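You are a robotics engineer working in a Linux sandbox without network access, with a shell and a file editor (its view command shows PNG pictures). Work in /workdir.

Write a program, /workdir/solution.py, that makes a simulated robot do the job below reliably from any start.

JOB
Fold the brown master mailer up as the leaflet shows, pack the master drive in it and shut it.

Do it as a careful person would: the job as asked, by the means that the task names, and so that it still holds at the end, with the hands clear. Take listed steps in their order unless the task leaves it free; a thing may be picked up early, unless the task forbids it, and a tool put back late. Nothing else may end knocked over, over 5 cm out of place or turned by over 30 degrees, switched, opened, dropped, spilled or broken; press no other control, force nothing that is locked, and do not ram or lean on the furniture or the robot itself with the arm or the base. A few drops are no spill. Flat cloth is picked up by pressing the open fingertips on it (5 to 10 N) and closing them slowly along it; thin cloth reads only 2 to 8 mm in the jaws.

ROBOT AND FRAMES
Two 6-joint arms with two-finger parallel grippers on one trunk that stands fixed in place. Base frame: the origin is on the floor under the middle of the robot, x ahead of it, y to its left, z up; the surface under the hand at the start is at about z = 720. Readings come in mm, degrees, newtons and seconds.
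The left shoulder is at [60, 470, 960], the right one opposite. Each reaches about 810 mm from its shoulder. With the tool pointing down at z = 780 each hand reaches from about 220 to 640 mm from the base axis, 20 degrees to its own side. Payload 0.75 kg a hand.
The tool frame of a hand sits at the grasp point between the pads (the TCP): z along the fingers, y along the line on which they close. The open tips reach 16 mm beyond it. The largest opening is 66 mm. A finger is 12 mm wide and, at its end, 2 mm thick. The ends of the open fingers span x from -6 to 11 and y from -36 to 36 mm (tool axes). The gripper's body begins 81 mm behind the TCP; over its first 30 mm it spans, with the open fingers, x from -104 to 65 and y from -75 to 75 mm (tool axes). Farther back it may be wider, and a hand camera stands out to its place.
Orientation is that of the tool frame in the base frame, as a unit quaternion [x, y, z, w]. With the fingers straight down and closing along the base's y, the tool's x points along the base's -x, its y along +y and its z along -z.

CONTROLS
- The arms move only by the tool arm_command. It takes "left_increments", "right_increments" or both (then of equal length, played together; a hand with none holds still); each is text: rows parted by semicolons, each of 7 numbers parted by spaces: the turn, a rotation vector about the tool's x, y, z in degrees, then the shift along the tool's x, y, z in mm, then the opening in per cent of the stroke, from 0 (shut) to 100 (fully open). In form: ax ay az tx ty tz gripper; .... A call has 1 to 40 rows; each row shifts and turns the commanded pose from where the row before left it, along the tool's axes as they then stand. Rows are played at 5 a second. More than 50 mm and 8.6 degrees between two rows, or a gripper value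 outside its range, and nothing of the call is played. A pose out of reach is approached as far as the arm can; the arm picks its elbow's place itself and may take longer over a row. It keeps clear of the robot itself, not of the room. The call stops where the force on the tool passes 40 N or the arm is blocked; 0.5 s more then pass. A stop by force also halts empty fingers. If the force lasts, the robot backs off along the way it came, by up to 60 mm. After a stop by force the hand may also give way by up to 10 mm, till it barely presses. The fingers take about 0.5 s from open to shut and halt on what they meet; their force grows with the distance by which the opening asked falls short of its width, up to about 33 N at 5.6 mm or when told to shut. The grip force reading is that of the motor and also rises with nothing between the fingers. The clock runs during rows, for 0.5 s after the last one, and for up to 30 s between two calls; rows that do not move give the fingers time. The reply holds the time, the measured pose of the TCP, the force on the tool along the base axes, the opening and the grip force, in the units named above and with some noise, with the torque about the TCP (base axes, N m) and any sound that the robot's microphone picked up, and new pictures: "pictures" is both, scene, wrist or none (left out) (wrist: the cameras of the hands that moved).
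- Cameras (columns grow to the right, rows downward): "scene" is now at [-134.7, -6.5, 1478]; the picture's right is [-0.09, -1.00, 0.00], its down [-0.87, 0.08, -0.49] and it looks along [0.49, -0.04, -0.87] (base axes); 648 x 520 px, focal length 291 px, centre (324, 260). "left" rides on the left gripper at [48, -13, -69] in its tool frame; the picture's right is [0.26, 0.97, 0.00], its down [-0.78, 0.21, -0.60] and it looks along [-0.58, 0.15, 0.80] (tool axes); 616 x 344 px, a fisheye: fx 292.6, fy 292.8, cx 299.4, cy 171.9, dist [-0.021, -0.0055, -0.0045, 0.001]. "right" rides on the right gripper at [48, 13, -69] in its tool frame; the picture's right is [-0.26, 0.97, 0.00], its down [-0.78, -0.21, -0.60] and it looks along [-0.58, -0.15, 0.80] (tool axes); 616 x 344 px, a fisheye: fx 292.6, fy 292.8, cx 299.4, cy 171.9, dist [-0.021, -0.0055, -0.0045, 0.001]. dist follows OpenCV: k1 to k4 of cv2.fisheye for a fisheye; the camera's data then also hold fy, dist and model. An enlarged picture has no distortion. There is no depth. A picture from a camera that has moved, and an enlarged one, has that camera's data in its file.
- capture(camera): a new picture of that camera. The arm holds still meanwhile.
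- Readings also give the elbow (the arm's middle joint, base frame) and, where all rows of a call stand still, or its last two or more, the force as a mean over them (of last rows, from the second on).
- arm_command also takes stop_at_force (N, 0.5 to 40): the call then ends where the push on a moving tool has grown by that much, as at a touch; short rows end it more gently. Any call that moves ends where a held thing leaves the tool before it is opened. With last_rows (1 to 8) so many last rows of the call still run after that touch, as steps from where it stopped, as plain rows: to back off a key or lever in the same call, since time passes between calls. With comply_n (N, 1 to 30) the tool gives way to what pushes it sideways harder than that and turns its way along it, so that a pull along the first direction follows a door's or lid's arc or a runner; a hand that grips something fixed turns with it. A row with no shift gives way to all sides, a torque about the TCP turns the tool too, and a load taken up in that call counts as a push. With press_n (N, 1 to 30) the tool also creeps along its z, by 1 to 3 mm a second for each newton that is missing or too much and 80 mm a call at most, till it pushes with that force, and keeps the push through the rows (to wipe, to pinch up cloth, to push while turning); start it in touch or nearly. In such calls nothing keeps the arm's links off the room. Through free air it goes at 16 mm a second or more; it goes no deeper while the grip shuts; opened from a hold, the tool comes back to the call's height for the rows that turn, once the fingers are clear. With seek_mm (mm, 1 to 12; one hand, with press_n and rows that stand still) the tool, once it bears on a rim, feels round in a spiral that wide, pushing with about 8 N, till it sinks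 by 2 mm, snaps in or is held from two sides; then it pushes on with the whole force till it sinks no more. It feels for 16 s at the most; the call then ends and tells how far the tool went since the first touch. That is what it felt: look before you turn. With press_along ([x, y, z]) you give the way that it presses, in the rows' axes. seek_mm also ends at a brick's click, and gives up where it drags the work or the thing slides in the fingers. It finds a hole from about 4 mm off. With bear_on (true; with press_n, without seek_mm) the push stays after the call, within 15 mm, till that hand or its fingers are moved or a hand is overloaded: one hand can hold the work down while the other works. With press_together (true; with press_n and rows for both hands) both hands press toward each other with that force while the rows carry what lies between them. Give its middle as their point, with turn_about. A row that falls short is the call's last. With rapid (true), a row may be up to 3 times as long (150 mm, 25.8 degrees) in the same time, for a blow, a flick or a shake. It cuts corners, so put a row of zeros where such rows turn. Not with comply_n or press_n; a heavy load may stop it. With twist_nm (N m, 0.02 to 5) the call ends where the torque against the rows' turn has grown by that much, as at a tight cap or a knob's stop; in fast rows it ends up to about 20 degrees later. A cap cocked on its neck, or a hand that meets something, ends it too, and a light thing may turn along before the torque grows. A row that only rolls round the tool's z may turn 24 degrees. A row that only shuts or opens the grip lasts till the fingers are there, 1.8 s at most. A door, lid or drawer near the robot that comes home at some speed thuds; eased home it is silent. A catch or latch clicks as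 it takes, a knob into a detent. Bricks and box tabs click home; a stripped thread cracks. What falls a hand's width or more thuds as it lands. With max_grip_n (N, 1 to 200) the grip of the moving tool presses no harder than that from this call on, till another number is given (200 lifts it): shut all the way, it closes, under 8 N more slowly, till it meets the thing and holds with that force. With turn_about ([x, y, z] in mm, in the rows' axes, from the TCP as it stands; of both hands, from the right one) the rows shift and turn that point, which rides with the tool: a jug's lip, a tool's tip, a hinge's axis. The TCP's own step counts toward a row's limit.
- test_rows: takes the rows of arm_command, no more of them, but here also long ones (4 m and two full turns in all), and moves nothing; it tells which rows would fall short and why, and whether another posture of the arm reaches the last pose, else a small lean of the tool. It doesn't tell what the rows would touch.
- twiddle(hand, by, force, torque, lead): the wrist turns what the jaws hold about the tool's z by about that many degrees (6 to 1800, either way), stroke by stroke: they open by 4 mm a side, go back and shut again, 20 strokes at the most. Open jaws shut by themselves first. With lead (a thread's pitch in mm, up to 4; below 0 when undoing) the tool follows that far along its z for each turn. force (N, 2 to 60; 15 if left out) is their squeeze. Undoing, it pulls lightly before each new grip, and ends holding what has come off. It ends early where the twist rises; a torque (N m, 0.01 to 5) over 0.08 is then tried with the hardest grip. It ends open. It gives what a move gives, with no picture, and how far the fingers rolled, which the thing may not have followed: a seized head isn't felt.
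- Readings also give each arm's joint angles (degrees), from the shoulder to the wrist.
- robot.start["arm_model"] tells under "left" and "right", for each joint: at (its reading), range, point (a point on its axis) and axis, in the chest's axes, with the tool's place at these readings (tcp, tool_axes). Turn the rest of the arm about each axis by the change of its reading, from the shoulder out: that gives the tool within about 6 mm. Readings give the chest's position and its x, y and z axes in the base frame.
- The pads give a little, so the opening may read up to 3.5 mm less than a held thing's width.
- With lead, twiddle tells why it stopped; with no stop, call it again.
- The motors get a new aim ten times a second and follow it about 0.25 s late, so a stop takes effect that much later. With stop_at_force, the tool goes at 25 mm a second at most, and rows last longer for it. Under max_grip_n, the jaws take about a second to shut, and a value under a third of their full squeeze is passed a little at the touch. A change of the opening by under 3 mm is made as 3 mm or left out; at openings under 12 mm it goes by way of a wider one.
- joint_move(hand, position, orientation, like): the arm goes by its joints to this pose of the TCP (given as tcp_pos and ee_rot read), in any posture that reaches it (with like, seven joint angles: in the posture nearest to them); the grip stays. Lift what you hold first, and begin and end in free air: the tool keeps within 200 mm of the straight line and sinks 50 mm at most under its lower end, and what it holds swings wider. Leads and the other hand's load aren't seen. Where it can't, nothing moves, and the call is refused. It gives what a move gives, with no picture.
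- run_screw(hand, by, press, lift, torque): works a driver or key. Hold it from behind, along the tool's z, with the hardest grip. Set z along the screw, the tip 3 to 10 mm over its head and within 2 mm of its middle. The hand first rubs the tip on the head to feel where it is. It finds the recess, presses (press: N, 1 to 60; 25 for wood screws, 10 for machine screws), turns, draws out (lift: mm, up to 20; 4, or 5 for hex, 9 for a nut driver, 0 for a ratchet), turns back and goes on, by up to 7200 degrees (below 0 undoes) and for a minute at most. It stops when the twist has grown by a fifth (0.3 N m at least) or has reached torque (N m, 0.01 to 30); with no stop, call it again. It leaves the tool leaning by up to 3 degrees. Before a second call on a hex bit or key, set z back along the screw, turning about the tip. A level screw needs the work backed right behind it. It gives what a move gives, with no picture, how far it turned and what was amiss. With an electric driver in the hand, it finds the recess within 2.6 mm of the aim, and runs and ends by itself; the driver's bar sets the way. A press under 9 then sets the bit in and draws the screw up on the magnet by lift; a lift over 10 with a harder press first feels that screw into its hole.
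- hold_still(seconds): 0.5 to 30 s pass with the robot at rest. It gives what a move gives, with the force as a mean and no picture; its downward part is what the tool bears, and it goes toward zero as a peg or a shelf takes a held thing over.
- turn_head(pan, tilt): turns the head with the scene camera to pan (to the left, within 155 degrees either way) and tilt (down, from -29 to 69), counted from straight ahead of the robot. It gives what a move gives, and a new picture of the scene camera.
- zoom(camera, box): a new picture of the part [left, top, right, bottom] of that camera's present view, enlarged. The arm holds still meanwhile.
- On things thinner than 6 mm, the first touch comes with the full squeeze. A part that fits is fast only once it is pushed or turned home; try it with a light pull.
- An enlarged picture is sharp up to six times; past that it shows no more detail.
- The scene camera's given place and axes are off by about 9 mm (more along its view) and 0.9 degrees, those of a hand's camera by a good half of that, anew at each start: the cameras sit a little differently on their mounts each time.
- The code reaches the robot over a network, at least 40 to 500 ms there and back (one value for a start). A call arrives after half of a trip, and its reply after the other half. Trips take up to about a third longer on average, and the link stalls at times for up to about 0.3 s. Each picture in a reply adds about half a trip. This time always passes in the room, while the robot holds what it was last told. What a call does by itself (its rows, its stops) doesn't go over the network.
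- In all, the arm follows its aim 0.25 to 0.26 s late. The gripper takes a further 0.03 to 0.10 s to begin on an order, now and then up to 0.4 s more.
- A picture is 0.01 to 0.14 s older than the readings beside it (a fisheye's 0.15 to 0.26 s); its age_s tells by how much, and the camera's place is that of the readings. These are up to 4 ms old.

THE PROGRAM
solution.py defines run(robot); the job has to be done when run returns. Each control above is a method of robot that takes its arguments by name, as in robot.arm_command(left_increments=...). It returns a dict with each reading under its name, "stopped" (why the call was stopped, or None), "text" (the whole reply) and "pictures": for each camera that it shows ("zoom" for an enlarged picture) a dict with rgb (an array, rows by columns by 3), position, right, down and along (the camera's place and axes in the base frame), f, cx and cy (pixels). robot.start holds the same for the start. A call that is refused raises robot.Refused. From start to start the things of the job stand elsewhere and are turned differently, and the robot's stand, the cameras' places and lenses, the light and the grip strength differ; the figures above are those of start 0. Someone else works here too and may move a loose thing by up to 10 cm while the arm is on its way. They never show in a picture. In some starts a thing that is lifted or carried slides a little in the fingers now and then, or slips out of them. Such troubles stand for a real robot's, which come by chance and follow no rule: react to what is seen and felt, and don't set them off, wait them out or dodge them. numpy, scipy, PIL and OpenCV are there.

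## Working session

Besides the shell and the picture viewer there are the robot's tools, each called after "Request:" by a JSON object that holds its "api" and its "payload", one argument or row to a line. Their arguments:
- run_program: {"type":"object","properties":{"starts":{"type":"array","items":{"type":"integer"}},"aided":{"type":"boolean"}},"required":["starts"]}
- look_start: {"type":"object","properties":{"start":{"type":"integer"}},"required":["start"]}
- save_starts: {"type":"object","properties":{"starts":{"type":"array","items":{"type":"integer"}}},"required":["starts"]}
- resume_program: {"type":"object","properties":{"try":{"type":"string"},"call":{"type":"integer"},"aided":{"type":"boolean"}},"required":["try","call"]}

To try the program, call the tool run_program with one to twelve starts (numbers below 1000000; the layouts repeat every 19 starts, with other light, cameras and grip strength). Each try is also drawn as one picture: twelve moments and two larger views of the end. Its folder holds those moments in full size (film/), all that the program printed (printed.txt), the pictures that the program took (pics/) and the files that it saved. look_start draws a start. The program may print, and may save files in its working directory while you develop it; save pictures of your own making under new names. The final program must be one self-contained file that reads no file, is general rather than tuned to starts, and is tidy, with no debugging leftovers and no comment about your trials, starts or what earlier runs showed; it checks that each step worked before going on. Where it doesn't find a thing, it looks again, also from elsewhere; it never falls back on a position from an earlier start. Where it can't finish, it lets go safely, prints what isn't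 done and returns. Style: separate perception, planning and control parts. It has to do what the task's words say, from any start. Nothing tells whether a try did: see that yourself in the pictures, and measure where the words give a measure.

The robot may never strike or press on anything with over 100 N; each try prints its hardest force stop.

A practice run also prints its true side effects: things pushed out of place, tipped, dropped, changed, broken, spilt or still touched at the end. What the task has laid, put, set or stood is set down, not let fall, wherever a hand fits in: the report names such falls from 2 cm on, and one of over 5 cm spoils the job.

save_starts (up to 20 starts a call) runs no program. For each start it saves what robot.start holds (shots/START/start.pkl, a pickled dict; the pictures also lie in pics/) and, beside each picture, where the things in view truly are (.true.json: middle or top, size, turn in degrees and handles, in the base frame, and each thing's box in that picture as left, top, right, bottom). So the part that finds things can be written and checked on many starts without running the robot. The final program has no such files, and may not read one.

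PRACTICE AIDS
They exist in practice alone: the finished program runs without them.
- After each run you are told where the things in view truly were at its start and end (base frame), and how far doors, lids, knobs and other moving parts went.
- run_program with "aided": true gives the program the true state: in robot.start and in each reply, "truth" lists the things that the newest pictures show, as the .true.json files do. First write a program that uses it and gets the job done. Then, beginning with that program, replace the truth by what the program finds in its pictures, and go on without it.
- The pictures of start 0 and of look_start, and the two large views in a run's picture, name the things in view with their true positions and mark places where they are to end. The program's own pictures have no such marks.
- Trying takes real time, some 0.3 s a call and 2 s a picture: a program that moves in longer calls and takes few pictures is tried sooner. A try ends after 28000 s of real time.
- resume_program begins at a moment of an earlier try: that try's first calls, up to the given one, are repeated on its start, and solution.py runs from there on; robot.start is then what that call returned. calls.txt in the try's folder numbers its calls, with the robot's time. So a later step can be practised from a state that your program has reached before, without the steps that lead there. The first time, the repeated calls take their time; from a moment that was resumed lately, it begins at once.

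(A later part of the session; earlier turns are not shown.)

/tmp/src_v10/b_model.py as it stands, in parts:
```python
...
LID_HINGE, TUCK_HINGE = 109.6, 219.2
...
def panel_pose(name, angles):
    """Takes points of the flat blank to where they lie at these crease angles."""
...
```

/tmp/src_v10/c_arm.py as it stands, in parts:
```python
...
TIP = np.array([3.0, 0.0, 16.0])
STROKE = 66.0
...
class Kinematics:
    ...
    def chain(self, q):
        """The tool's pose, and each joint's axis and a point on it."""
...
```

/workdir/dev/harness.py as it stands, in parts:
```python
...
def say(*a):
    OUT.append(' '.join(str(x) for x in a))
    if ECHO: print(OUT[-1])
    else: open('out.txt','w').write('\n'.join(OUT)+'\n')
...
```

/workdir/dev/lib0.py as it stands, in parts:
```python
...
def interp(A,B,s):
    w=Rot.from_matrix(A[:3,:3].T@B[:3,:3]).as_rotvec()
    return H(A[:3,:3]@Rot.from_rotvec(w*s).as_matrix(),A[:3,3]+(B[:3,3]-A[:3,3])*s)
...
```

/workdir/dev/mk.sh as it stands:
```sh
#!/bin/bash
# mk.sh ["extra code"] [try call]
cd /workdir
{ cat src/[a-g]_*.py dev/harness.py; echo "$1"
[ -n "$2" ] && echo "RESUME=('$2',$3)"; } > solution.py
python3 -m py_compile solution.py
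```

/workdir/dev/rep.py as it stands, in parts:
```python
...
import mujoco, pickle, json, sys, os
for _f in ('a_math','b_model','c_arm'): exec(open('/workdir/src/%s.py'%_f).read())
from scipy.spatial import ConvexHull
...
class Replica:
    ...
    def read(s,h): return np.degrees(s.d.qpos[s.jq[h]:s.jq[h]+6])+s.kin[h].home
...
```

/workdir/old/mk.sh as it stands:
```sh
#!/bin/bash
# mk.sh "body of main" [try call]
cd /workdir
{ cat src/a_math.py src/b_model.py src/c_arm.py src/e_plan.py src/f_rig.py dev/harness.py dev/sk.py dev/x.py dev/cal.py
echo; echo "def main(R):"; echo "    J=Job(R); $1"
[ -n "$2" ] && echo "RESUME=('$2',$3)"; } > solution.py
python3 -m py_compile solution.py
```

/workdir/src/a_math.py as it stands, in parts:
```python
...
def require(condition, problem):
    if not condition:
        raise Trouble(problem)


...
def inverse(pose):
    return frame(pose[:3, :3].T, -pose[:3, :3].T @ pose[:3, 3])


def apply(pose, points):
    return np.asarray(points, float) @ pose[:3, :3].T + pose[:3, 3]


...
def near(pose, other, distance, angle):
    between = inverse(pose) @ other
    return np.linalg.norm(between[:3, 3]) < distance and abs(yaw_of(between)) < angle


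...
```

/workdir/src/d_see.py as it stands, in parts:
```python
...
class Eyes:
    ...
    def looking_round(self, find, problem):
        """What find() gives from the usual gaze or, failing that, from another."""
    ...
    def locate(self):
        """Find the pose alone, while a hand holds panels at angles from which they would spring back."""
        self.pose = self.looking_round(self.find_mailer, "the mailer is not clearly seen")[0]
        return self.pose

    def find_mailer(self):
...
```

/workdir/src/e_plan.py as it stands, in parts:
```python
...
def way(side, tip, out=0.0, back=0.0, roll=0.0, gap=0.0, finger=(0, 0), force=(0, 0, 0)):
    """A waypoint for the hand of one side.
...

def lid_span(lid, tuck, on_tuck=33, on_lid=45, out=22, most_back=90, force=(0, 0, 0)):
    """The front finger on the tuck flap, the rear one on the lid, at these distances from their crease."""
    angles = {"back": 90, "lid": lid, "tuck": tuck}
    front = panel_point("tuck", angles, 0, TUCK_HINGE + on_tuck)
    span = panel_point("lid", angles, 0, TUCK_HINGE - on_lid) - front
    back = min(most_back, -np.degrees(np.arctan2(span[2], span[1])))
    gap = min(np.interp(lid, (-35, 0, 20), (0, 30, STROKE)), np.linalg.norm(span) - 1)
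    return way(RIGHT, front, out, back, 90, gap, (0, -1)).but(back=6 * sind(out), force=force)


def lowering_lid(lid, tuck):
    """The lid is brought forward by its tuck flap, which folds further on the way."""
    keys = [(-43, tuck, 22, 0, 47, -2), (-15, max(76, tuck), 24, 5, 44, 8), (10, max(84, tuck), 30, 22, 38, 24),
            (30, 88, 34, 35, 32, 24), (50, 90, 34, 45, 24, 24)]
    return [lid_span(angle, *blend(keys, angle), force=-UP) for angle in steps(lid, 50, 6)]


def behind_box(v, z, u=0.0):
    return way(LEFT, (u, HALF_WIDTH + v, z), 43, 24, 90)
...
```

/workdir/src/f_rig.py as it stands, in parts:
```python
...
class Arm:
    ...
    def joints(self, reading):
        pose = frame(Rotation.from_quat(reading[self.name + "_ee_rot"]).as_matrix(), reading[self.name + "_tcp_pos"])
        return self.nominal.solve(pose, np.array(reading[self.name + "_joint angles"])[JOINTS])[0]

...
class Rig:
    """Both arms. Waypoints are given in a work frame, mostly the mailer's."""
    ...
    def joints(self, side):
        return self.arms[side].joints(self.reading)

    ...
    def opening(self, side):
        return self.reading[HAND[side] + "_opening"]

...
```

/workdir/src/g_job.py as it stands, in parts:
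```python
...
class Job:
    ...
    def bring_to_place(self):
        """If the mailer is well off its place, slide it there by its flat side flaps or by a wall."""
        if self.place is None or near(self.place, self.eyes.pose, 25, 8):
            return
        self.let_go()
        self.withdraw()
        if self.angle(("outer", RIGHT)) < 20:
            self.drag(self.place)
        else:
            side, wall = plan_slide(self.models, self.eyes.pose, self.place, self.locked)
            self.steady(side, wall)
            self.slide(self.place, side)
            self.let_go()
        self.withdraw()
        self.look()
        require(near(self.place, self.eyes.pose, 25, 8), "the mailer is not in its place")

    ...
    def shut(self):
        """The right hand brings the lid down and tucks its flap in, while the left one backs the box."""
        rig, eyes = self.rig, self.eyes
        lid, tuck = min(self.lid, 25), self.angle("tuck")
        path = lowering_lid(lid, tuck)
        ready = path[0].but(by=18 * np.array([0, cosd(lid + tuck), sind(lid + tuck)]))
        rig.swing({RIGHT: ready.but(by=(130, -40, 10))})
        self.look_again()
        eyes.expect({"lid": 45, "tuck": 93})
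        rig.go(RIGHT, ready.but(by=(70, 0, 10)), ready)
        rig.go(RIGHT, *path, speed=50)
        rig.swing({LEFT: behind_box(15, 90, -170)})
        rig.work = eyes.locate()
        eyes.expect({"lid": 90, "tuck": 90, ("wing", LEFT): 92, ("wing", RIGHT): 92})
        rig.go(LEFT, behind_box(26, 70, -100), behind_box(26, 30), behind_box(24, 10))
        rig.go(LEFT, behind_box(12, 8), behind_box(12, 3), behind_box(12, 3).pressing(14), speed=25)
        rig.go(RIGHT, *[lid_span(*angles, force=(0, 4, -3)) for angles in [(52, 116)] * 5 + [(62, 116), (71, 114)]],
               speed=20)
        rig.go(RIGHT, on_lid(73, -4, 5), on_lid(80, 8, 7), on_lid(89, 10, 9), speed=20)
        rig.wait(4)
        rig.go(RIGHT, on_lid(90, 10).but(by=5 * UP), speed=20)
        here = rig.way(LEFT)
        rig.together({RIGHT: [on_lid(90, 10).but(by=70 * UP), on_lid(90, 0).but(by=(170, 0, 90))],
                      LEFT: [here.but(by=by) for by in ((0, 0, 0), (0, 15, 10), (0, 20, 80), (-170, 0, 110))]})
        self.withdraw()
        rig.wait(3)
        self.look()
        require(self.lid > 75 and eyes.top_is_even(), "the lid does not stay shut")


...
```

```bash
cd /workdir; awk '/set_down/{c++} c>=3' runs/059_start3019/out.txt | cut -c1-230 | head -90; for r in 3012 3016; do echo; grep -A22 -m1 " shut" runs/059_start$r/out.txt | cut -c1-200; done
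```

```text
227 563 set_down (349 51 -90) |r 4 10 12 e 1 3 -1 F -4 2 -8 o51 
228 566 set_down (343 51 -90) |r 3 15 119 e 0 0 1 F 2 0 1 o50 
229 571 withdraw |r 310 -32 242 e -1 -1 2 F 2 -2 0 o65 
   see 230 sh 0.99 d(0.8 4.8 0.6) 
   drive 352.9 45.6 -90 ([348.0, 47.0, 733.0], -90.0, 0)
232 577 shut |r 132 101 181 e -1 0 2 F -1 3 -1 o0 
   see 233 sh 0.99 d(0.7 4.7 0.5) 
234 580 shut |r 1 138 170 e -2 -2 1 F -4 5 -1 o0 
235 588 shut (395 54 -83) B=91 lid=62 tuck=73 |r -6 -98 104 e 1 0 2 F 3 -4 0 o58 
236 592 shut (394 54 -84) |l -161 42 91 e 2 0 1 F 1 3 -1 o0 
   see 237 sh 0.99 d(1.7 4.3 0.6) lid 41/62 tuck 93/72
238 596 shut |l 1 85 11 e 1 0 1 F 3 3 -2 o0 
239 598 shut (394 53 -84) |l 1 77 2 e 1 4 -1 F 0 1 -17 o0 
240 605 shut (406 68 -82) B=89 lid=79 tuck=82 |r 1 -87 56 e -14 -30 -3 F -8 19 -8 o41 
241 609 shut (407 69 -82) B=91 lid=86 tuck=51 |r 1 -48 57 e -14 -29 -2 F -12 15 -18 o63 
242 614 hold 
243 615 shut (407 68 -82) |r 1 -48 57 e -13 -29 -6 F -3 11 1 o64 
244 619 shut (407 62 -80) lid=51 tuck=68 |l -159 67 115 e 0 1 2 F -1 -3 2 o0 |r 174 -25 148 e -3 0 0 F 3 -3 1 o66 
245 624 withdraw |l -272 -50 240 e -1 1 0 F -1 -2 -0 o66 |r 300 -152 240 e -1 0 0 F 1 -3 0 o66 
246 627 hold 
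   see 247 sh 0.99 d(2.7 3.1 0.2) lid 87/51 tuck 90/68 lw 92/99 rw 92/99
   even False [2.29, 2.54]
## shutting the lid: the lid does not stay shut
249 630 draw_back |l -273 -51 241 e -2 0 1 F -1 -1 -0 o66 
250 631 draw_back |l -284 -49 290 e 0 0 1 F 0 0 2 o66 
251 632 rise |l -284 -49 290 e 0 0 2 F -1 0 2 o66 
252 633 withdraw |l -271 -53 240 e 0 -1 0 F 1 0 -1 o66 
253 635 draw_back |r 301 -153 240 e 0 -2 0 F 1 -2 0 o66 
254 636 draw_back |r 311 -153 288 e -2 0 0 F -1 0 1 o66 
255 637 rise |r 312 -153 289 e -2 0 1 F 0 -1 2 o66 
256 638 withdraw |r 301 -150 242 e 1 1 2 F -1 0 -0 o66 
   see 257 sh 0.99 d(2.8 3.2 0.3) lid 85/51
258 640 withdraw |l -272 -53 239 e -1 -2 -1 F 0 0 -2 o66 |r 301 -150 241 e 1 1 1 F 0 0 -2 o66 
259 644 steady |l -141 -37 125 e 1 2 0 F 2 2 -0 o41 |r 192 -25 131 e -1 0 1 F -2 4 -0 o0 
   see 260 sh 1.00 d(2.2 3.6 0.6) lid 83/51
261 648 steady (447 30 -81) lid=53 |l -117 -37 35 e 3 1 -2 F -1 0 -1 o0 
## shutting the lid: the fingers missed the wall
262 650 draw_back |l -118 -37 35 e 2 0 -2 F 2 0 -0 o0 
263 652 draw_back |l -118 -68 76 e 2 0 -1 F -2 -1 2 o0 
264 653 rise |l -162 -63 150 e -1 -2 0 F -4 -1 1 o0 
265 657 withdraw |l -306 -90 242 e 2 -1 2 F -2 -3 -1 o66 
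266 658 draw_back |r 154 -56 131 e -1 1 1 F -1 1 0 o0 
267 660 draw_back |r 182 -57 175 e 1 0 1 F 0 -1 2 o0 
268 661 rise |r 182 -57 175 e 1 0 2 F -1 -1 2 o0 
269 663 withdraw |r 265 -180 241 e 0 1 1 F 2 -3 1 o66 
   see 270 sh 0.98 d(3.3 3.8 0.7) lid 82/53
271 664 withdraw |l -306 -92 242 e 2 -3 2 F -2 -2 0 o66 |r 265 -181 241 e 1 0 1 F 2 -3 0 o66 
272 668 steady |l -139 -38 125 e 2 1 0 F 1 1 -1 o41 |r 192 -21 128 e -2 3 -2 F -1 3 -1 o0 
   see 273 sh 0.99 d(2.3 4.1 0.7) lid 82/53
274 673 steady (487 -1 -83) |l -118 -39 35 e 1 1 -2 F 0 0 -2 o0 
## shutting the lid: the fingers missed the wall
275 674 draw_back |l -119 -39 34 e 0 1 -3 F 2 2 -0 o0 
276 676 draw_back |l -117 -70 77 e 0 0 -0 F -4 -1 1 o0 
277 678 rise |l -190 -60 149 e 1 0 -1 F -3 -1 2 o0 
278 681 withdraw |l -340 -134 240 e 1 1 0 F -1 -3 1 o66 
279 683 draw_back |r 156 -49 128 e -3 4 -2 F 0 1 -1 o0 
280 684 draw_back |r 183 -51 172 e 0 1 -1 F 1 -1 2 o0 
281 685 rise |r 183 -51 173 e 0 1 -1 F 0 -2 2 o0 
282 687 withdraw |r 232 -210 242 e -2 -1 2 F 0 -2 -0 o66 
   see 283 sh 0.98 d(2.6 4.4 0.6) lid 82/53
284 689 withdraw |l -340 -135 240 e 1 -1 0 F -1 -2 1 o66 |r 233 -211 241 e -1 -2 1 F 1 -2 -0 o66 
285 692 steady |l -143 -41 127 e -1 -2 3 F 2 1 -1 o40 |r 191 -24 130 e -2 -1 0 F 0 4 -1 o0 
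   see 286 sh 0.99 d(1.6 4.8 0.7) lid 82/53
287 697 steady (526 -32 -83) |l -118 -35 34 e 1 2 -3 F 0 0 -1 o0 
## shutting the lid: the fingers missed the wall
288 698 draw_back |l -118 -35 34 e 1 2 -3 F 0 0 -0 o0 
289 700 draw_back |l -119 -69 77 e -1 -2 -0 F -4 -1 3 o0 
290 702 rise |l -220 -55 150 e 0 0 -0 F -3 -2 2 o0 
291 705 withdraw |l -376 -172 240 e -1 0 -0 F -1 -3 0 o66 
292 707 draw_back |r 155 -56 131 e -2 1 1 F -1 2 -0 o0 
293 708 draw_back |r 182 -57 172 e 0 0 -1 F 0 -1 2 o0 
294 709 rise |r 182 -56 173 e 0 0 -1 F 0 0 2 o0 
295 711 withdraw |r 199 -242 240 e -2 -1 -0 F 2 -3 -0 o66 
## Not done: shutting the lid

233 582 shut |r 137 104 176 e 0 3 2 F -1 2 -1 o0 
   see 234 sh 0.94 d(4.2 -2.0 0.3) lid -45/-42
235 585 shut |r 8 138 163 e 1 -1 -0 F -4 5 1 o0 
236 593 shut (360 57 -89) B=91 lt=84 lid=49 tuck=94 |r 8 -49 104 e 1 -2 2 F 4 -3 0 o59 
237 597 shut |l -163 72 91 e 1 -2 1 F 1 3 -1 o0 
   see 238 sh 0.95 d(5.1 -2.2 0.6) lid 35/49 tuck 91/92
239 600 shut tuck=92 |l 5 74 12 e 1 -4 2 F 2 3 -2 o0 
240 603 shut |l 6 63 4 e 1 -3 1 F 6 6 -21 o0 
241 607 shut (366 55 -86) lid=73 tuck=115 |r 7 -50 55 e 6 5 -4 F 1 2 -3 o44 
242 611 shut (356 55 -86) lid=91 tuck=88 |r 9 -3 55 e 6 3 -4 F -4 2 -9 o64 
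243 616 hold 
244 617 shut |r 6 -3 65 e 3 3 2 F 2 -1 2 o64 
245 621 shut |l -165 77 115 e -1 -1 2 F -2 -3 3 o0 |r 174 -13 149 e 2 0 1 F 3 -3 1 o64 
246 625 withdraw |l -268 -31 242 e 0 -2 2 F -1 -3 -1 o66 |r 313 -67 241 e 2 0 1 F 2 -3 0 o64 
247 629 hold 
   see 248 sh 0.98 d(4.3 -2.5 0.3) lid 86/91 tuck 90/88 lw 92/99 rw 92/102
   even True [0.14, 0.1]
## The mailer is folded, packed and shut.

226 540 shut |r 135 109 172 e -1 0 1 F -2 3 -0 o0 
   see 227 sh 0.93 d(3.1 5.0 -0.2) 
228 543 shut |r 5 144 162 e -2 -4 0 F -4 6 -0 o0 
229 551 shut (354 61 -89) B=91 lid=47 tuck=98 |r 5 -43 103 e -1 -5 1 F 5 -2 -1 o58 
230 555 shut |l -168 80 90 e 0 1 0 F -1 2 -1 o0 
   see 231 sh 0.93 d(3.2 5.3 -0.3) lid 42/47 tuck 93/97
232 558 shut |l 4 87 11 e 0 1 1 F 2 4 -2 o0 
233 560 shut |l 4 77 4 e 0 3 1 F 2 3 -22 o0 
234 564 shut (361 58 -88) lid=71 tuck=117 |r 4 -45 57 e 5 4 -3 F 2 2 -4 o44 
235 568 shut (352 57 -87) lid=91 tuck=88 |r 5 1 55 e 6 2 -5 F -6 3 -11 o66 
236 573 hold (352 57 -88) 
237 574 shut |r 2 -1 63 e 3 0 -0 F 1 -1 2 o66 
238 578 shut |l -169 80 112 e -1 -1 -1 F -1 -4 3 o0 |r 171 -8 148 e 2 -1 -0 F 3 -2 1 o66 
239 583 withdraw |l -266 -31 240 e -1 0 0 F 0 -3 -0 o66 |r 316 -58 240 e 1 -2 0 F 2 -3 0 o66 
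240 587 hold 
   see 241 sh 0.95 d(4.6 5.1 -0.4) lid 86/91 tuck 90/88 lw 92/102 rw 92/99
   even True [0.22, 0.05]
## The mailer is folded, packed and shut.
```

```bash
cd /workdir; sed -n 232,236p runs/059_start3019/calls.txt; cat > /tmp/x1.py <<'E'
FINE=True
_go=Rig.go
def go(s,side,*ways,speed=120):
    if sys._getframe(1).f_code.co_name=='shut' and speed==50:
        for k in range(0,len(ways),2):
            _go(s,side,*ways[k:k+2],speed=speed)
            R=s.robot; arm=s.arms[side]; M=inverse(R.P)@arm.model.chain(arm.joints(s.reading))[0]; o=s.opening(side)
            tips=sorted([apply(M,TIP+(0,f*(o/2+1),0)) for f in (1,-1)],key=lambda p:p[1])
            L=inverse(panel_pose('lid',R.A)); T=inverse(panel_pose('tuck',R.A))
            say('     front on tuck',apply(T,tips[0])-(0,TUCK_HINGE,0),'rear on tuck',apply(T,tips[1])-(0,TUCK_HINGE,0),'rear on lid',apply(L,tips[1])-(0,TUCK_HINGE,0),'lid %.0f tuck %.0f'%(R.A['lid'],R.A['tuck']))
        raise SystemExit
    _go(s,side,*ways,speed=speed)
Rig.go=go
_run2=run
def run(robot):
    try: _run2(robot)
    except SystemExit: pass
E
dev/mk.sh "$(cat /tmp/x1.py)" 059_start3019 234
```

```text
232 577.0 s arm_command
233 577.2 s zoom
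234 579.6 s arm_command
235 587.6 s arm_command
236 592.4 s arm_command
```

Request:
{"api": "resume_program", "payload": {
  "try": "059_start3019",
  "call": 234,
  "aided": true
}}

```text
start 3019: the program ran to its end; ended at 620 s after 9 calls; force stops 0; side effects: master box flap is still touched; picture: runs/060_start3019/film.png
truly, at the start (base frame, mm): brown master mailer middle [249.0, 205.0, 721.0], turned -124.0 degrees; master drive middle [384.0, -76.0, 730.0], turned -141.0 degrees; brown master mailer inside top [252.0, 203.0, 723.0], turned -124.0 degrees; brown master mailer right lid wing middle [333.0, 33.0, 721.0], turned to 0.0 degrees (shut 90.0, open 0.0); brown master mailer right back ear middle [256.0, 69.0, 721.0], turned to 0.0 degrees (shut 90.0, open 0.0); brown master mailer right wall top middle [168.0, 85.0, 721.0], turned to 0.0 degrees (shut 90.0, open 0.0); brown master mailer right outer wall middle [185.0, 109.0, 721.0], turned to -0.0 degrees (shut 90.0, open 0.0); brown master mailer right inner wall middle [152.0, 60.0, 721.0], turned to 0.0 degrees (shut 90.0, open 0.0); brown master mailer lid middle [386.0, 114.0, 721.0], turned to -0.0 degrees (shut 90.0, open 0.0); brown master mailer back wall middle [318.0, 159.0, 721.0], turned to -0.0 degrees (shut 90.0, open 0.0); brown master mailer tuck flap middle [450.0, 71.0, 721.0], turned to -0.0 degrees (shut 90.0, open 0.0); brown master mailer left inner wall middle [345.0, 350.0, 721.0], turned to 0.0 degrees (shut 90.0, open 0.0); brown master mailer left wall top middle [329.0, 326.0, 721.0], turned to 0.0 degrees (shut 90.0, open 0.0); brown master mailer left front ear middle [242.0, 342.0, 721.0], turned to -0.0 degrees (shut 90.0, open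 0.0); brown master mailer left outer wall middle [313.0, 301.0, 721.0], turned to -0.0 degrees (shut 90.0, open 0.0); brown master mailer left lid wing middle [440.0, 193.0, 721.0], turned to 0.0 degrees (shut 90.0, open 0.0)
truly, at the end (base frame, mm): brown master mailer middle [395.0, 54.0, 721.0], turned -83.0 degrees; master drive middle [393.0, 51.0, 733.0], turned -83.0 degrees; brown master mailer inside top [399.0, 54.0, 723.0], turned -83.0 degrees; brown master mailer tuck flap middle [337.0, 47.0, 806.0], turned to 73.0 degrees (shut 90.0, open 0.0); brown master mailer lid middle [401.0, 54.0, 799.0], turned to 62.6 degrees (shut 90.0, open 0.0); brown master mailer front wall middle [339.0, 47.0, 748.0], turned to 89.5 degrees (shut 90.0, open 0.0); brown master mailer right lid wing middle [400.0, -20.0, 782.0], turned to 98.8 degrees (shut 90.0, open 0.0); brown master mailer left lid wing middle [383.0, 127.0, 782.0], turned to 98.9 degrees (shut 90.0, open 0.0); brown master mailer right wall top middle [405.0, -31.0, 775.0], turned to 80.9 degrees (shut 90.0, open 0.0); brown master mailer left wall top middle [385.0, 138.0, 775.0], turned to 79.9 degrees (shut 90.0, open 0.0); brown master mailer right front ear middle [373.0, -34.0, 747.0], turned to 89.5 degrees (shut 90.0, open 0.0); brown master mailer left front ear middle [354.0, 135.0, 747.0], turned to 89.5 degrees (shut 90.0, open 0.0); brown master mailer right inner wall middle [405.0, -27.0, 750.0], turned to 98.2 degrees (shut 90.0, open 0.0); brown master mailer left inner wall middle [386.0, 135.0, 750.0], turned to 99.2 degrees (shut 90.0, open 0.0); brown master mailer right outer wall middle [405.0, -34.0, 748.0], turned to 89.5 degrees (shut 90.0, open 0.0); brown master mailer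 left outer wall middle [385.0, 142.0, 748.0], turned to 89.6 degrees (shut 90.0, open 0.0)
truly, parts that move: brown master mailer right lid wing turns from 90 (shut) to 0 (open) degrees: 0 at the start, 0 to 172 on the way, 98.8 at the end; brown master mailer right back ear turns from 90 (shut) to 0 (open) degrees: 0 at the start, -19.4 to 158.4 on the way, 89.5 at the end; brown master mailer right wall top turns from 90 (shut) to 0 (open) degrees: 0 at the start, -10.3 to 97.7 on the way, 80.9 at the end; brown master mailer right outer wall turns from 90 (shut) to 0 (open) degrees: -0 at the start, -0 to 90.5 on the way, 89.5 at the end; brown master mailer right inner wall turns from 90 (shut) to 0 (open) degrees: 0 at the start, -7.7 to 100 on the way, 98.2 at the end; brown master mailer lid turns from 90 (shut) to 0 (open) degrees: -0 at the start, -75.5 to 62.6 on the way, 62.6 at the end; brown master mailer back wall turns from 90 (shut) to 0 (open) degrees: -0 at the start, -0.1 to 151.6 on the way, 91.3 at the end; brown master mailer tuck flap turns from 90 (shut) to 0 (open) degrees: -0 at the start, -0.4 to 117.8 on the way, 73 at the end
```

```bash
cd /workdir; tail -24 $(ls -d runs/060*)/out.txt | cut -c1-200
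```

```text
229 571 withdraw |r 309.8 -32.1 242.3 e -1.1 -1.4 2.3 F 2.0 -1.9 0.3 o65 
   see 230 sh 0.99 d(0.8 4.8 0.6) 
   drive 352.9 45.6 -90 ([348.0, 47.0, 733.0], -90.0, 0)
232 577 shut |r 132.3 101.4 181.1 e -0.8 -0.1 2.0 F -0.5 3.5 -0.8 o0 
   see 233 sh 0.99 d(0.7 4.7 0.5) 
234 580 shut |r 0.8 137.8 170.2 e -2.0 -2.5 1.0 F -4.2 4.6 -1.3 o0 
235 605 shut (342 51 -90) lid=-33 tuck=75 |r 6.1 113.7 165.0 e 3.4 0.8 -2.1 F 4.1 -3.3 0.5 o0 
     front on tuck [ 6.1 16.2 -8.6] rear on tuck [  6.1  14.9 -10.1] rear on lid [ 6.1 15.1 12.8] lid -33 tuck 75
236 607 shut (338 51 -91) lid=-23 |r 5.7 92.8 172.0 e 3.6 0.0 -2.5 F 1.2 -2.5 0.3 o9 
     front on tuck [ 5.7 13.3 -8.3] rear on tuck [  5.5   3.9 -14.3] rear on lid [ 5.5 16.3  1.1] lid -23 tuck 75
237 609 shut B=91 lid=-17 |r 2.5 70.1 180.7 e 0.1 2.5 4.1 F -0.6 -1.0 0.6 o20 
     front on tuck [ 2.5 25.8 -7.5] rear on tuck [  2.1   5.4 -15.8] rear on lid [ 2.1 18.1  2.4] lid -17 tuck 76
238 611 shut lid=-10 tuck=82 |r 2.4 47.2 177.2 e -0.1 5.7 3.7 F -3.4 2.2 -3.4 o30 
     front on tuck [ 2.5 29.1 -4.8] rear on tuck [ 2.  -2.9 -4.9] rear on lid [ 2.   5.9 -2.2] lid -10 tuck 82
239 613 shut lid=-6 |r 2.5 30.3 184.2 e -0.2 13.5 19.9 F -5.6 1.3 -14.7 o40 
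     front on tuck [  2.5  36.7 -11.9] rear on tuck [ 1.9 -4.1 -3.8] rear on lid [ 1.9  4.8 -3.1] lid -6 tuck 83
240 615 shut lid=2 tuck=92 |r 2.6 8.6 184.1 e -0.4 13.9 33.6 F -2.7 -3.0 -17.8 o46 
     front on tuck [  2.6  37.8 -22.5] rear on tuck [ 1.7 -5.  -1. ] rear on lid [ 1.7  2.7 -3.3] lid 2 tuck 92
241 617 shut (374 57 -88) lid=42 tuck=80 |r 0.8 -65.6 148.6 e -5.8 -5.9 15.9 F 1.1 0.2 -3.0 o52 
     front on tuck [  0.8  34.3 -34.8] rear on tuck [ 1.6 -3.5  3.9] rear on lid [ 1.6 -3.  -1.6] lid 42 tuck 80
242 619 shut (392 54 -85) lid=59 tuck=73 |r -3.4 -92.1 114.3 e -0.2 -1.5 1.4 F 3.9 -4.3 -1.2 o55 
     front on tuck [ -3.4  34.5 -38.1] rear on tuck [ 1.8 -2.1  5.4] rear on lid [ 1.8 -4.3  0.6] lid 59 tuck 73
243 620 shut (395 54 -83) lid=62 |r -5.4 -97.6 104.1 e 0.8 0.4 1.9 F 3.4 -3.6 -0.5 o58 
     front on tuck [ -5.5  37.  -39.1] rear on tuck [ 1.8 -1.9  6.1] rear on lid [ 1.8 -5.   1. ] lid 62 tuck 73
```

```bash
cd /workdir; python3 - <<'E'
def sub(p,old,new):
    s=open(p).read(); assert s.count(old)==1,(p,old,s.count(old)); open(p,'w').write(s.replace(old,new))
A,D,E,F,G=['src/%s.py'%n for n in ('a_math','d_see','e_plan','f_rig','g_job')]
sub(E,"def lid_span(lid, tuck, on_tuck=33, on_lid=45, out=22, most_back=90, force=(0, 0, 0)):","def lid_span(lid, tuck, on_tuck=33, on_lid=45, out=22, most_back=90, slack=0, force=(0, 0, 0)):")
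sub(E,"    gap = min(np.interp(lid, (-35, 0, 20), (0, 30, STROKE)), np.linalg.norm(span) - 1)\n","    gap = np.clip(np.linalg.norm(span) - 1 + slack, 0, STROKE)\n")
sub(E,'''    """The lid is brought forward by its tuck flap, which folds further on the way."""
    keys = [(-43, tuck, 22, 0, 47, -2), (-15, max(76, tuck), 24, 5, 44, 8), (10, max(84, tuck), 30, 22, 38, 24),
            (30, 88, 34, 35, 32, 24), (50, 90, 34, 45, 24, 24)]
''','''    """The lid is brought forward by its tuck flap, which folds further on the way.

    The rear finger passes the crease with slack, as it would stick on the flap if it came down short of it.
    """
    keys = [(-43, tuck, 22, 0, 47, -2, -21), (-15, max(76, tuck), 24, 5, 44, 8, 11),
            (10, max(84, tuck), 29, 22, 38, 22, 7), (30, 88, 34, 35, 32, 24, 0), (50, 90, 34, 45, 24, 24, 0)]
''')
sub(D,'''        self.pose = self.looking_round(self.find_mailer, "the mailer is not clearly seen")[0]
        return self.pose
''','''        self.pose = self.looking_round(self.find_mailer, "the mailer is not clearly seen")[0]
''')
sub(G,'''        rig.work = eyes.locate()
''','''        eyes.locate()
        require(near(rig.work, eyes.pose, 16, 8), "the box has slid away under the fingers")
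        rig.work = eyes.pose
''')
sub(G,'''        """If the mailer is well off its place, slide it there by its flat side flaps or by a wall."""
        if self.place is None or near(self.place, self.eyes.pose, 25, 8):
''','''        """If the mailer is well off its place, slide it there by its flat flaps, or by a wall that the lid leaves free."""
        if self.place is None or near(self.place, self.eyes.pose, 25, 8) or self.lid > 20:
''')
sub(G,'"""If the mailer is well off its place, slide it there by its flat flaps, or by a wall that the lid leaves free."""','"""Slide a mailer that is well off its place there, by its flat flaps or by a wall that the lid leaves free."""')
E
dev/mk.sh "$(cat /tmp/x1.py)" 059_start3019 234; sed -n 70,102p runs/058_start3012/calls.txt | tr '\n' ';'; echo;  sed -n '/pry_wing/,/front_wall/p' runs/059_start3012/out.txt | cut -c1-190
```

```text
70 122.6 s arm_command;71 125.3 s arm_command;72 125.5 s zoom;73 127.5 s arm_command;74 129.2 s arm_command;75 135.6 s arm_command;76 140.7 s arm_command;77 142.2 s arm_command;78 142.4 s zoom;79 150.1 s arm_command;80 152.6 s arm_command;81 154.9 s arm_command;82 157.6 s arm_command;83 157.8 s zoom;84 159.9 s arm_command;85 162.6 s arm_command;86 169.7 s arm_command;87 172.1 s arm_command;88 172.3 s zoom;89 175.1 s arm_command;90 175.3 s zoom;91 179.2 s arm_command;92 182.0 s arm_command;93 189.1 s arm_command;94 197.8 s hold_still;95 205.5 s arm_command;96 208.0 s arm_command;97 208.2 s zoom;98 209.6 s arm_command;99 212.2 s arm_command;100 215.3 s arm_command;101 216.2 s joint_move;102 218.1 s arm_command;
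68 120 pry_wing |l -122 170 99 e 1 -2 -1 F 1 0 2 o66 |r 64 169 104 e 2 0 1 F 1 -1 2 o0 
   see 69 sh 0.93 d(6.0 -2.1 0.5) 
70 122 hold |r 63 169 20 e 1 0 -1 F -2 3 -2 o0 
71 125 hold (314 116 -91) |r 63 168 5 e -1 1 2 F 4 -2 -20 o0 
   see 72 sh 0.90 d(5.8 -2.1 0.5) 
73 127 pry_wing |l -122 170 15 e 0 -3 -0 F -1 -1 -1 o66 
74 129 pry_wing |l -121 172 0 e 1 -1 1 F 3 6 -16 o66 
75 135 pry_wing lw=6 |l -122 168 1 e -1 -4 -1 F 1 2 -3 o66 |r 63 168 5 e -1 1 1 F 0 0 -24 o0 
76 140 pry_wing lw=63 |l -90 170 28 e 3 -3 0 F 4 3 -2 o66 |r 63 168 5 e -1 1 1 F -7 4 -26 o0 
77 142 pry_wing lw=30 |l -131 170 30 e -2 -1 -0 F -3 -4 2 o66 
   see 78 sh 0.90 d(5.8 -2.0 0.5) lw 27/30
79 150 back_wall (315 116 -91) |l -127 140 13 e -2 1 1 F -1 0 -1 o66 
80 152 unhold (314 116 -91) |r 65 168 22 e 1 0 -2 F 3 -3 3 o0 
81 155 hold |r 69 -25 19 e 0 -1 -2 F 3 -2 2 o0 
82 157 hold (315 119 -91) |r 67 -24 6 e -3 1 3 F 1 0 -21 o0 
   see 83 sh 0.96 d(5.8 -1.8 0.4) 
84 159 back_wall |l -93 140 3 e -1 0 -0 F 1 2 -3 o66 
85 162 back_wall (316 118 -92) B=4 lw=38 |l -86 136 15 e -2 0 -1 F -1 2 -1 o2 
86 169 back_wall B=47 lw=31 lid=3 |l -87 103 70 e -3 0 -1 F 2 1 2 o2 
87 172 unhold (315 116 -92) |r 70 -24 22 e 2 -1 -1 F 3 -1 3 o0 
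   see 88 sh 0.96 d(5.7 -2.7 0.3) B 49/47 lid 5/3 lw 34/31
89 175 slide (386 142 -90) B=46 |l -88 104 70 e -2 -1 -1 F 0 3 -2 o2 |r 68 -23 23 e 1 0 -1 F -3 1 -2 o0 
   see 90 sh 0.92 d(5.4 -2.2 0.3) B 50/46
91 179 hold (386 143 -90) |r 115 -88 19 e 2 0 -2 F 2 -2 4 o0 
92 182 hold (387 143 -90) |r 113 -89 3 e 0 -1 -1 F -2 1 -23 o0 
93 189 crease_back (379 142 -90) lbe=-10 lw=-34 lid=24 |l -86 -9 48 e -6 8 8 F 9 6 -22 o2 
94 197 hold (378 142 -90) lbe=-40 lid=14 
95 205 crease_back (388 142 -90 t1) B=89 lbe=-19 lw=1 lid=-5 |l -89 56 87 e -5 3 1 F 2 -3 2 o2 
96 208 unhold (387 138 -91 t1) B=90 |r 112 -86 21 e 2 0 -2 F 3 -1 4 o0 
   see 97 sh 0.91 d(5.4 -2.0 0.2) B 93/90 lid -7/-6 lbe -17/-19 lw 1/1 rbe -19/0
98 209 hold (387 139 -91 t1) rbe=-19 |r 70 -76 21 e 2 -1 -1 F -2 1 -1 o0 
99 212 hold lid=-7 |r 69 -75 3 e 0 0 -0 F -4 2 -27 o0 
100 217 crease_front (349 141 -89 t54) F=53 B=79 ro=5 rt=-6 ri=-5 |l -89 -15 157 e -9 7 -5 F 7 -5 8 o2 
101 220 hold 
102 223 crease_front (379 139 -92 t22) F=22 rt=-1 ri=-1 |l -90 36 127 e -6 1 -1 F 3 3 -1 o2 
103 225 crease_front (379 139 -92 t21) |l -131 33 142 e -1 0 -1 F -1 -3 3 o40 
104 228 crease_front (387 138 -92) ro=1 |r 72 -75 15 e 3 0 -3 F 2 0 3 o0 
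105 230 crease_front |r 143 -58 68 e 2 2 -2 F 3 -1 3 o0 
   see 106 sh 0.91 d(5.6 -2.2 0.3) F 18/21
107 235 front_wall |l -95 -54 130 e 0 -2 0 F -2 -4 0 o66 |r 141 -21 68 e 1 2 -1 F -1 2 -2 o0 
```

Request:
{"api": "resume_program", "payload": {
  "try": "059_start3019",
  "call": 234,
  "aided": true
}}

```text
start 3019: the program ran to its end; ended at 616 s after 9 calls; force stops 0; side effects: master box lid is still touched; master box flap is still touched; picture: runs/061_start3019/film.png
truly, at the start (base frame, mm): brown master mailer middle [249.0, 205.0, 721.0], turned -124.0 degrees; master drive middle [384.0, -76.0, 730.0], turned -141.0 degrees; brown master mailer inside top [252.0, 203.0, 723.0], turned -124.0 degrees; brown master mailer right lid wing middle [333.0, 33.0, 721.0], turned to 0.0 degrees (shut 90.0, open 0.0); brown master mailer right back ear middle [256.0, 69.0, 721.0], turned to 0.0 degrees (shut 90.0, open 0.0); brown master mailer right wall top middle [168.0, 85.0, 721.0], turned to 0.0 degrees (shut 90.0, open 0.0); brown master mailer right outer wall middle [185.0, 109.0, 721.0], turned to -0.0 degrees (shut 90.0, open 0.0); brown master mailer right inner wall middle [152.0, 60.0, 721.0], turned to 0.0 degrees (shut 90.0, open 0.0); brown master mailer lid middle [386.0, 114.0, 721.0], turned to -0.0 degrees (shut 90.0, open 0.0); brown master mailer back wall middle [318.0, 159.0, 721.0], turned to -0.0 degrees (shut 90.0, open 0.0); brown master mailer tuck flap middle [450.0, 71.0, 721.0], turned to -0.0 degrees (shut 90.0, open 0.0); brown master mailer left inner wall middle [345.0, 350.0, 721.0], turned to 0.0 degrees (shut 90.0, open 0.0); brown master mailer left wall top middle [329.0, 326.0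, 721.0], turned to 0.0 degrees (shut 90.0, open 0.0); brown master mailer left front ear middle [242.0, 342.0, 721.0], turned to -0.0 degrees (shut 90.0, open 0.0); brown master mailer left outer wall middle [313.0, 301.0, 721.0], turned to -0.0 degrees (shut 90.0, open 0.0); brown master mailer left lid wing middle [440.0, 193.0, 721.0], turned to 0.0 degrees (shut 90.0, open 0.0)
truly, at the end (base frame, mm): brown master mailer middle [341.0, 50.0, 721.0], turned -91.0 degrees; master drive middle [346.0, 47.0, 733.0], turned -91.0 degrees; brown master mailer inside top [345.0, 50.0, 723.0], turned -91.0 degrees; brown master mailer tuck flap middle [297.0, 51.0, 833.0], turned to 83.2 degrees (shut 90.0, open 0.0); brown master mailer lid middle [355.0, 50.0, 811.0], turned to 46.7 degrees (shut 90.0, open 0.0); brown master mailer right lid wing middle [340.0, -24.0, 798.0], turned to 98.9 degrees (shut 90.0, open 0.0); brown master mailer left lid wing middle [343.0, 124.0, 798.0], turned to 98.9 degrees (shut 90.0, open 0.0); brown master mailer front wall middle [284.0, 51.0, 748.0], turned to 89.5 degrees (shut 90.0, open 0.0); brown master mailer right wall top middle [339.0, -35.0, 775.0], turned to 80.9 degrees (shut 90.0, open 0.0); brown master mailer left wall top middle [342.0, 136.0, 775.0], turned to 79.9 degrees (shut 90.0, open 0.0); brown master mailer right inner wall middle [339.0, -31.0, 750.0], turned to 98.2 degrees (shut 90.0, open 0.0); brown master mailer back wall middle [396.0, 49.0, 748.0], turned to 91.2 degrees (shut 90.0, open 0.0); brown master mailer right outer wall middle [339.0, -38.0, 748.0], turned to 89.5 degrees (shut 90.0, open 0.0); brown master mailer left inner wall middle [342.0, 132.0, 750.0], turned to 99.2 degrees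 (shut 90.0, open 0.0); brown master mailer left outer wall middle [342.0, 139.0, 748.0], turned to 89.6 degrees (shut 90.0, open 0.0); brown master mailer right back ear middle [370.0, -35.0, 746.0], turned to 89.5 degrees (shut 90.0, open 0.0)
truly, parts that move: brown master mailer right lid wing turns from 90 (shut) to 0 (open) degrees: 0 at the start, 0 to 98.9 on the way, 98.9 at the end; brown master mailer right back ear turns from 90 (shut) to 0 (open) degrees: 0 at the start, 0 to 89.5 on the way, 89.5 at the end; brown master mailer right wall top turns from 90 (shut) to 0 (open) degrees: 0 at the start, 0 to 80.9 on the way, 80.9 at the end; brown master mailer right outer wall turns from 90 (shut) to 0 (open) degrees: -0 at the start, -0 to 89.5 on the way, 89.5 at the end; brown master mailer right inner wall turns from 90 (shut) to 0 (open) degrees: 0 at the start, 0 to 98.2 on the way, 98.2 at the end; brown master mailer lid turns from 90 (shut) to 0 (open) degrees: -0 at the start, -40.7 to 46.7 on the way, 46.7 at the end; brown master mailer back wall turns from 90 (shut) to 0 (open) degrees: -0 at the start, -0 to 91.2 on the way, 91.2 at the end; brown master mailer tuck flap turns from 90 (shut) to 0 (open) degrees: -0 at the start, -0 to 85.5 on the way, 83.2 at the end
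```

```bash
cd /workdir; tail -20 $(ls -d runs/061*)/out.txt | cut -c1-200
```

```text
!! differs 234
234 580 shut |r 0.8 135.5 170.1 e -1.9 -4.8 1.0 F -4.2 4.6 -1.3 o0 
235 605 shut (342 50 -90) lid=-32 tuck=72 |r 3.7 111.8 168.3 e 1.4 -1.1 1.2 F 2.1 -2.5 0.9 o12 
     front on tuck [ 3.7 18.3 -9.4] rear on tuck [  3.6   9.3 -19.9] rear on lid [ 3.6 23.2  3.8] lid -32 tuck 72
236 606 shut (341 50 -91) lid=-22 tuck=76 |r 3.9 89.5 173.4 e 2.8 -1.0 -1.0 F 3.3 -5.0 0.1 o26 
     front on tuck [ 3.9 16.  -8.1] rear on tuck [  3.5  -8.4 -22.6] rear on lid [  3.5  21.4 -12.3] lid -22 tuck 76
237 608 shut (340 50 -91) B=91 lid=-14 tuck=78 |r 3.2 66.0 177.3 e 1.6 0.3 0.7 F -0.8 -1.0 1.8 o38 
     front on tuck [ 3.2 20.5 -6.6] rear on tuck [  2.7 -18.4 -17.5] rear on lid [  2.7  14.9 -20.5] lid -14 tuck 78
238 609 shut lid=-4 tuck=82 |r 3.3 41.4 173.6 e 1.5 1.5 0.2 F -3.7 2.2 -1.5 o41 
     front on tuck [ 3.3 21.3 -3.9] rear on tuck [  2.8 -21.9  -0.4] rear on lid [  2.8  -1.3 -20.4] lid -4 tuck 82
239 611 shut lid=9 tuck=86 |r 3.0 15.3 163.9 e 1.0 -0.4 -0.5 F -4.4 3.6 -1.9 o45 
     front on tuck [ 3.  21.2 -1.4] rear on tuck [  2.5 -20.5  19.9] rear on lid [  2.5 -19.9 -17.5] lid 9 tuck 86
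240 612 shut lid=24 tuck=83 |r 3.8 -11.0 148.8 e 1.7 -4.2 -1.8 F 1.4 -2.2 -2.6 o48 
     front on tuck [ 3.8 21.8  0.9] rear on tuck [  3.  -15.9  33.4] rear on lid [  3.  -33.6 -10.3] lid 24 tuck 83
241 614 shut lid=33 |r 3.4 -26.7 133.8 e 1.3 -1.3 1.1 F 4.3 -3.6 -0.5 o51 
     front on tuck [ 3.4 24.5  2.4] rear on tuck [  2.3 -14.8  38.1] rear on lid [  2.3 -38.   -9.3] lid 33 tuck 84
242 615 shut lid=44 |r 2.8 -41.6 115.2 e 0.7 -3.1 2.3 F 3.9 -4.2 -2.1 o54 
     front on tuck [ 2.8 25.8  3.5] rear on tuck [  2.  -14.8  42.6] rear on lid [  2.  -42.7  -7.9] lid 44 tuck 83
243 616 shut (341 50 -91) lid=47 |r 1.9 -45.8 107.2 e -0.4 -2.2 5.1 F 3.3 -2.4 -1.2 o57 
     front on tuck [ 1.9 28.6  4.2] rear on tuck [  0.8 -14.3  45.3] rear on lid [  0.8 -45.1  -7.5] lid 47 tuck 83
```

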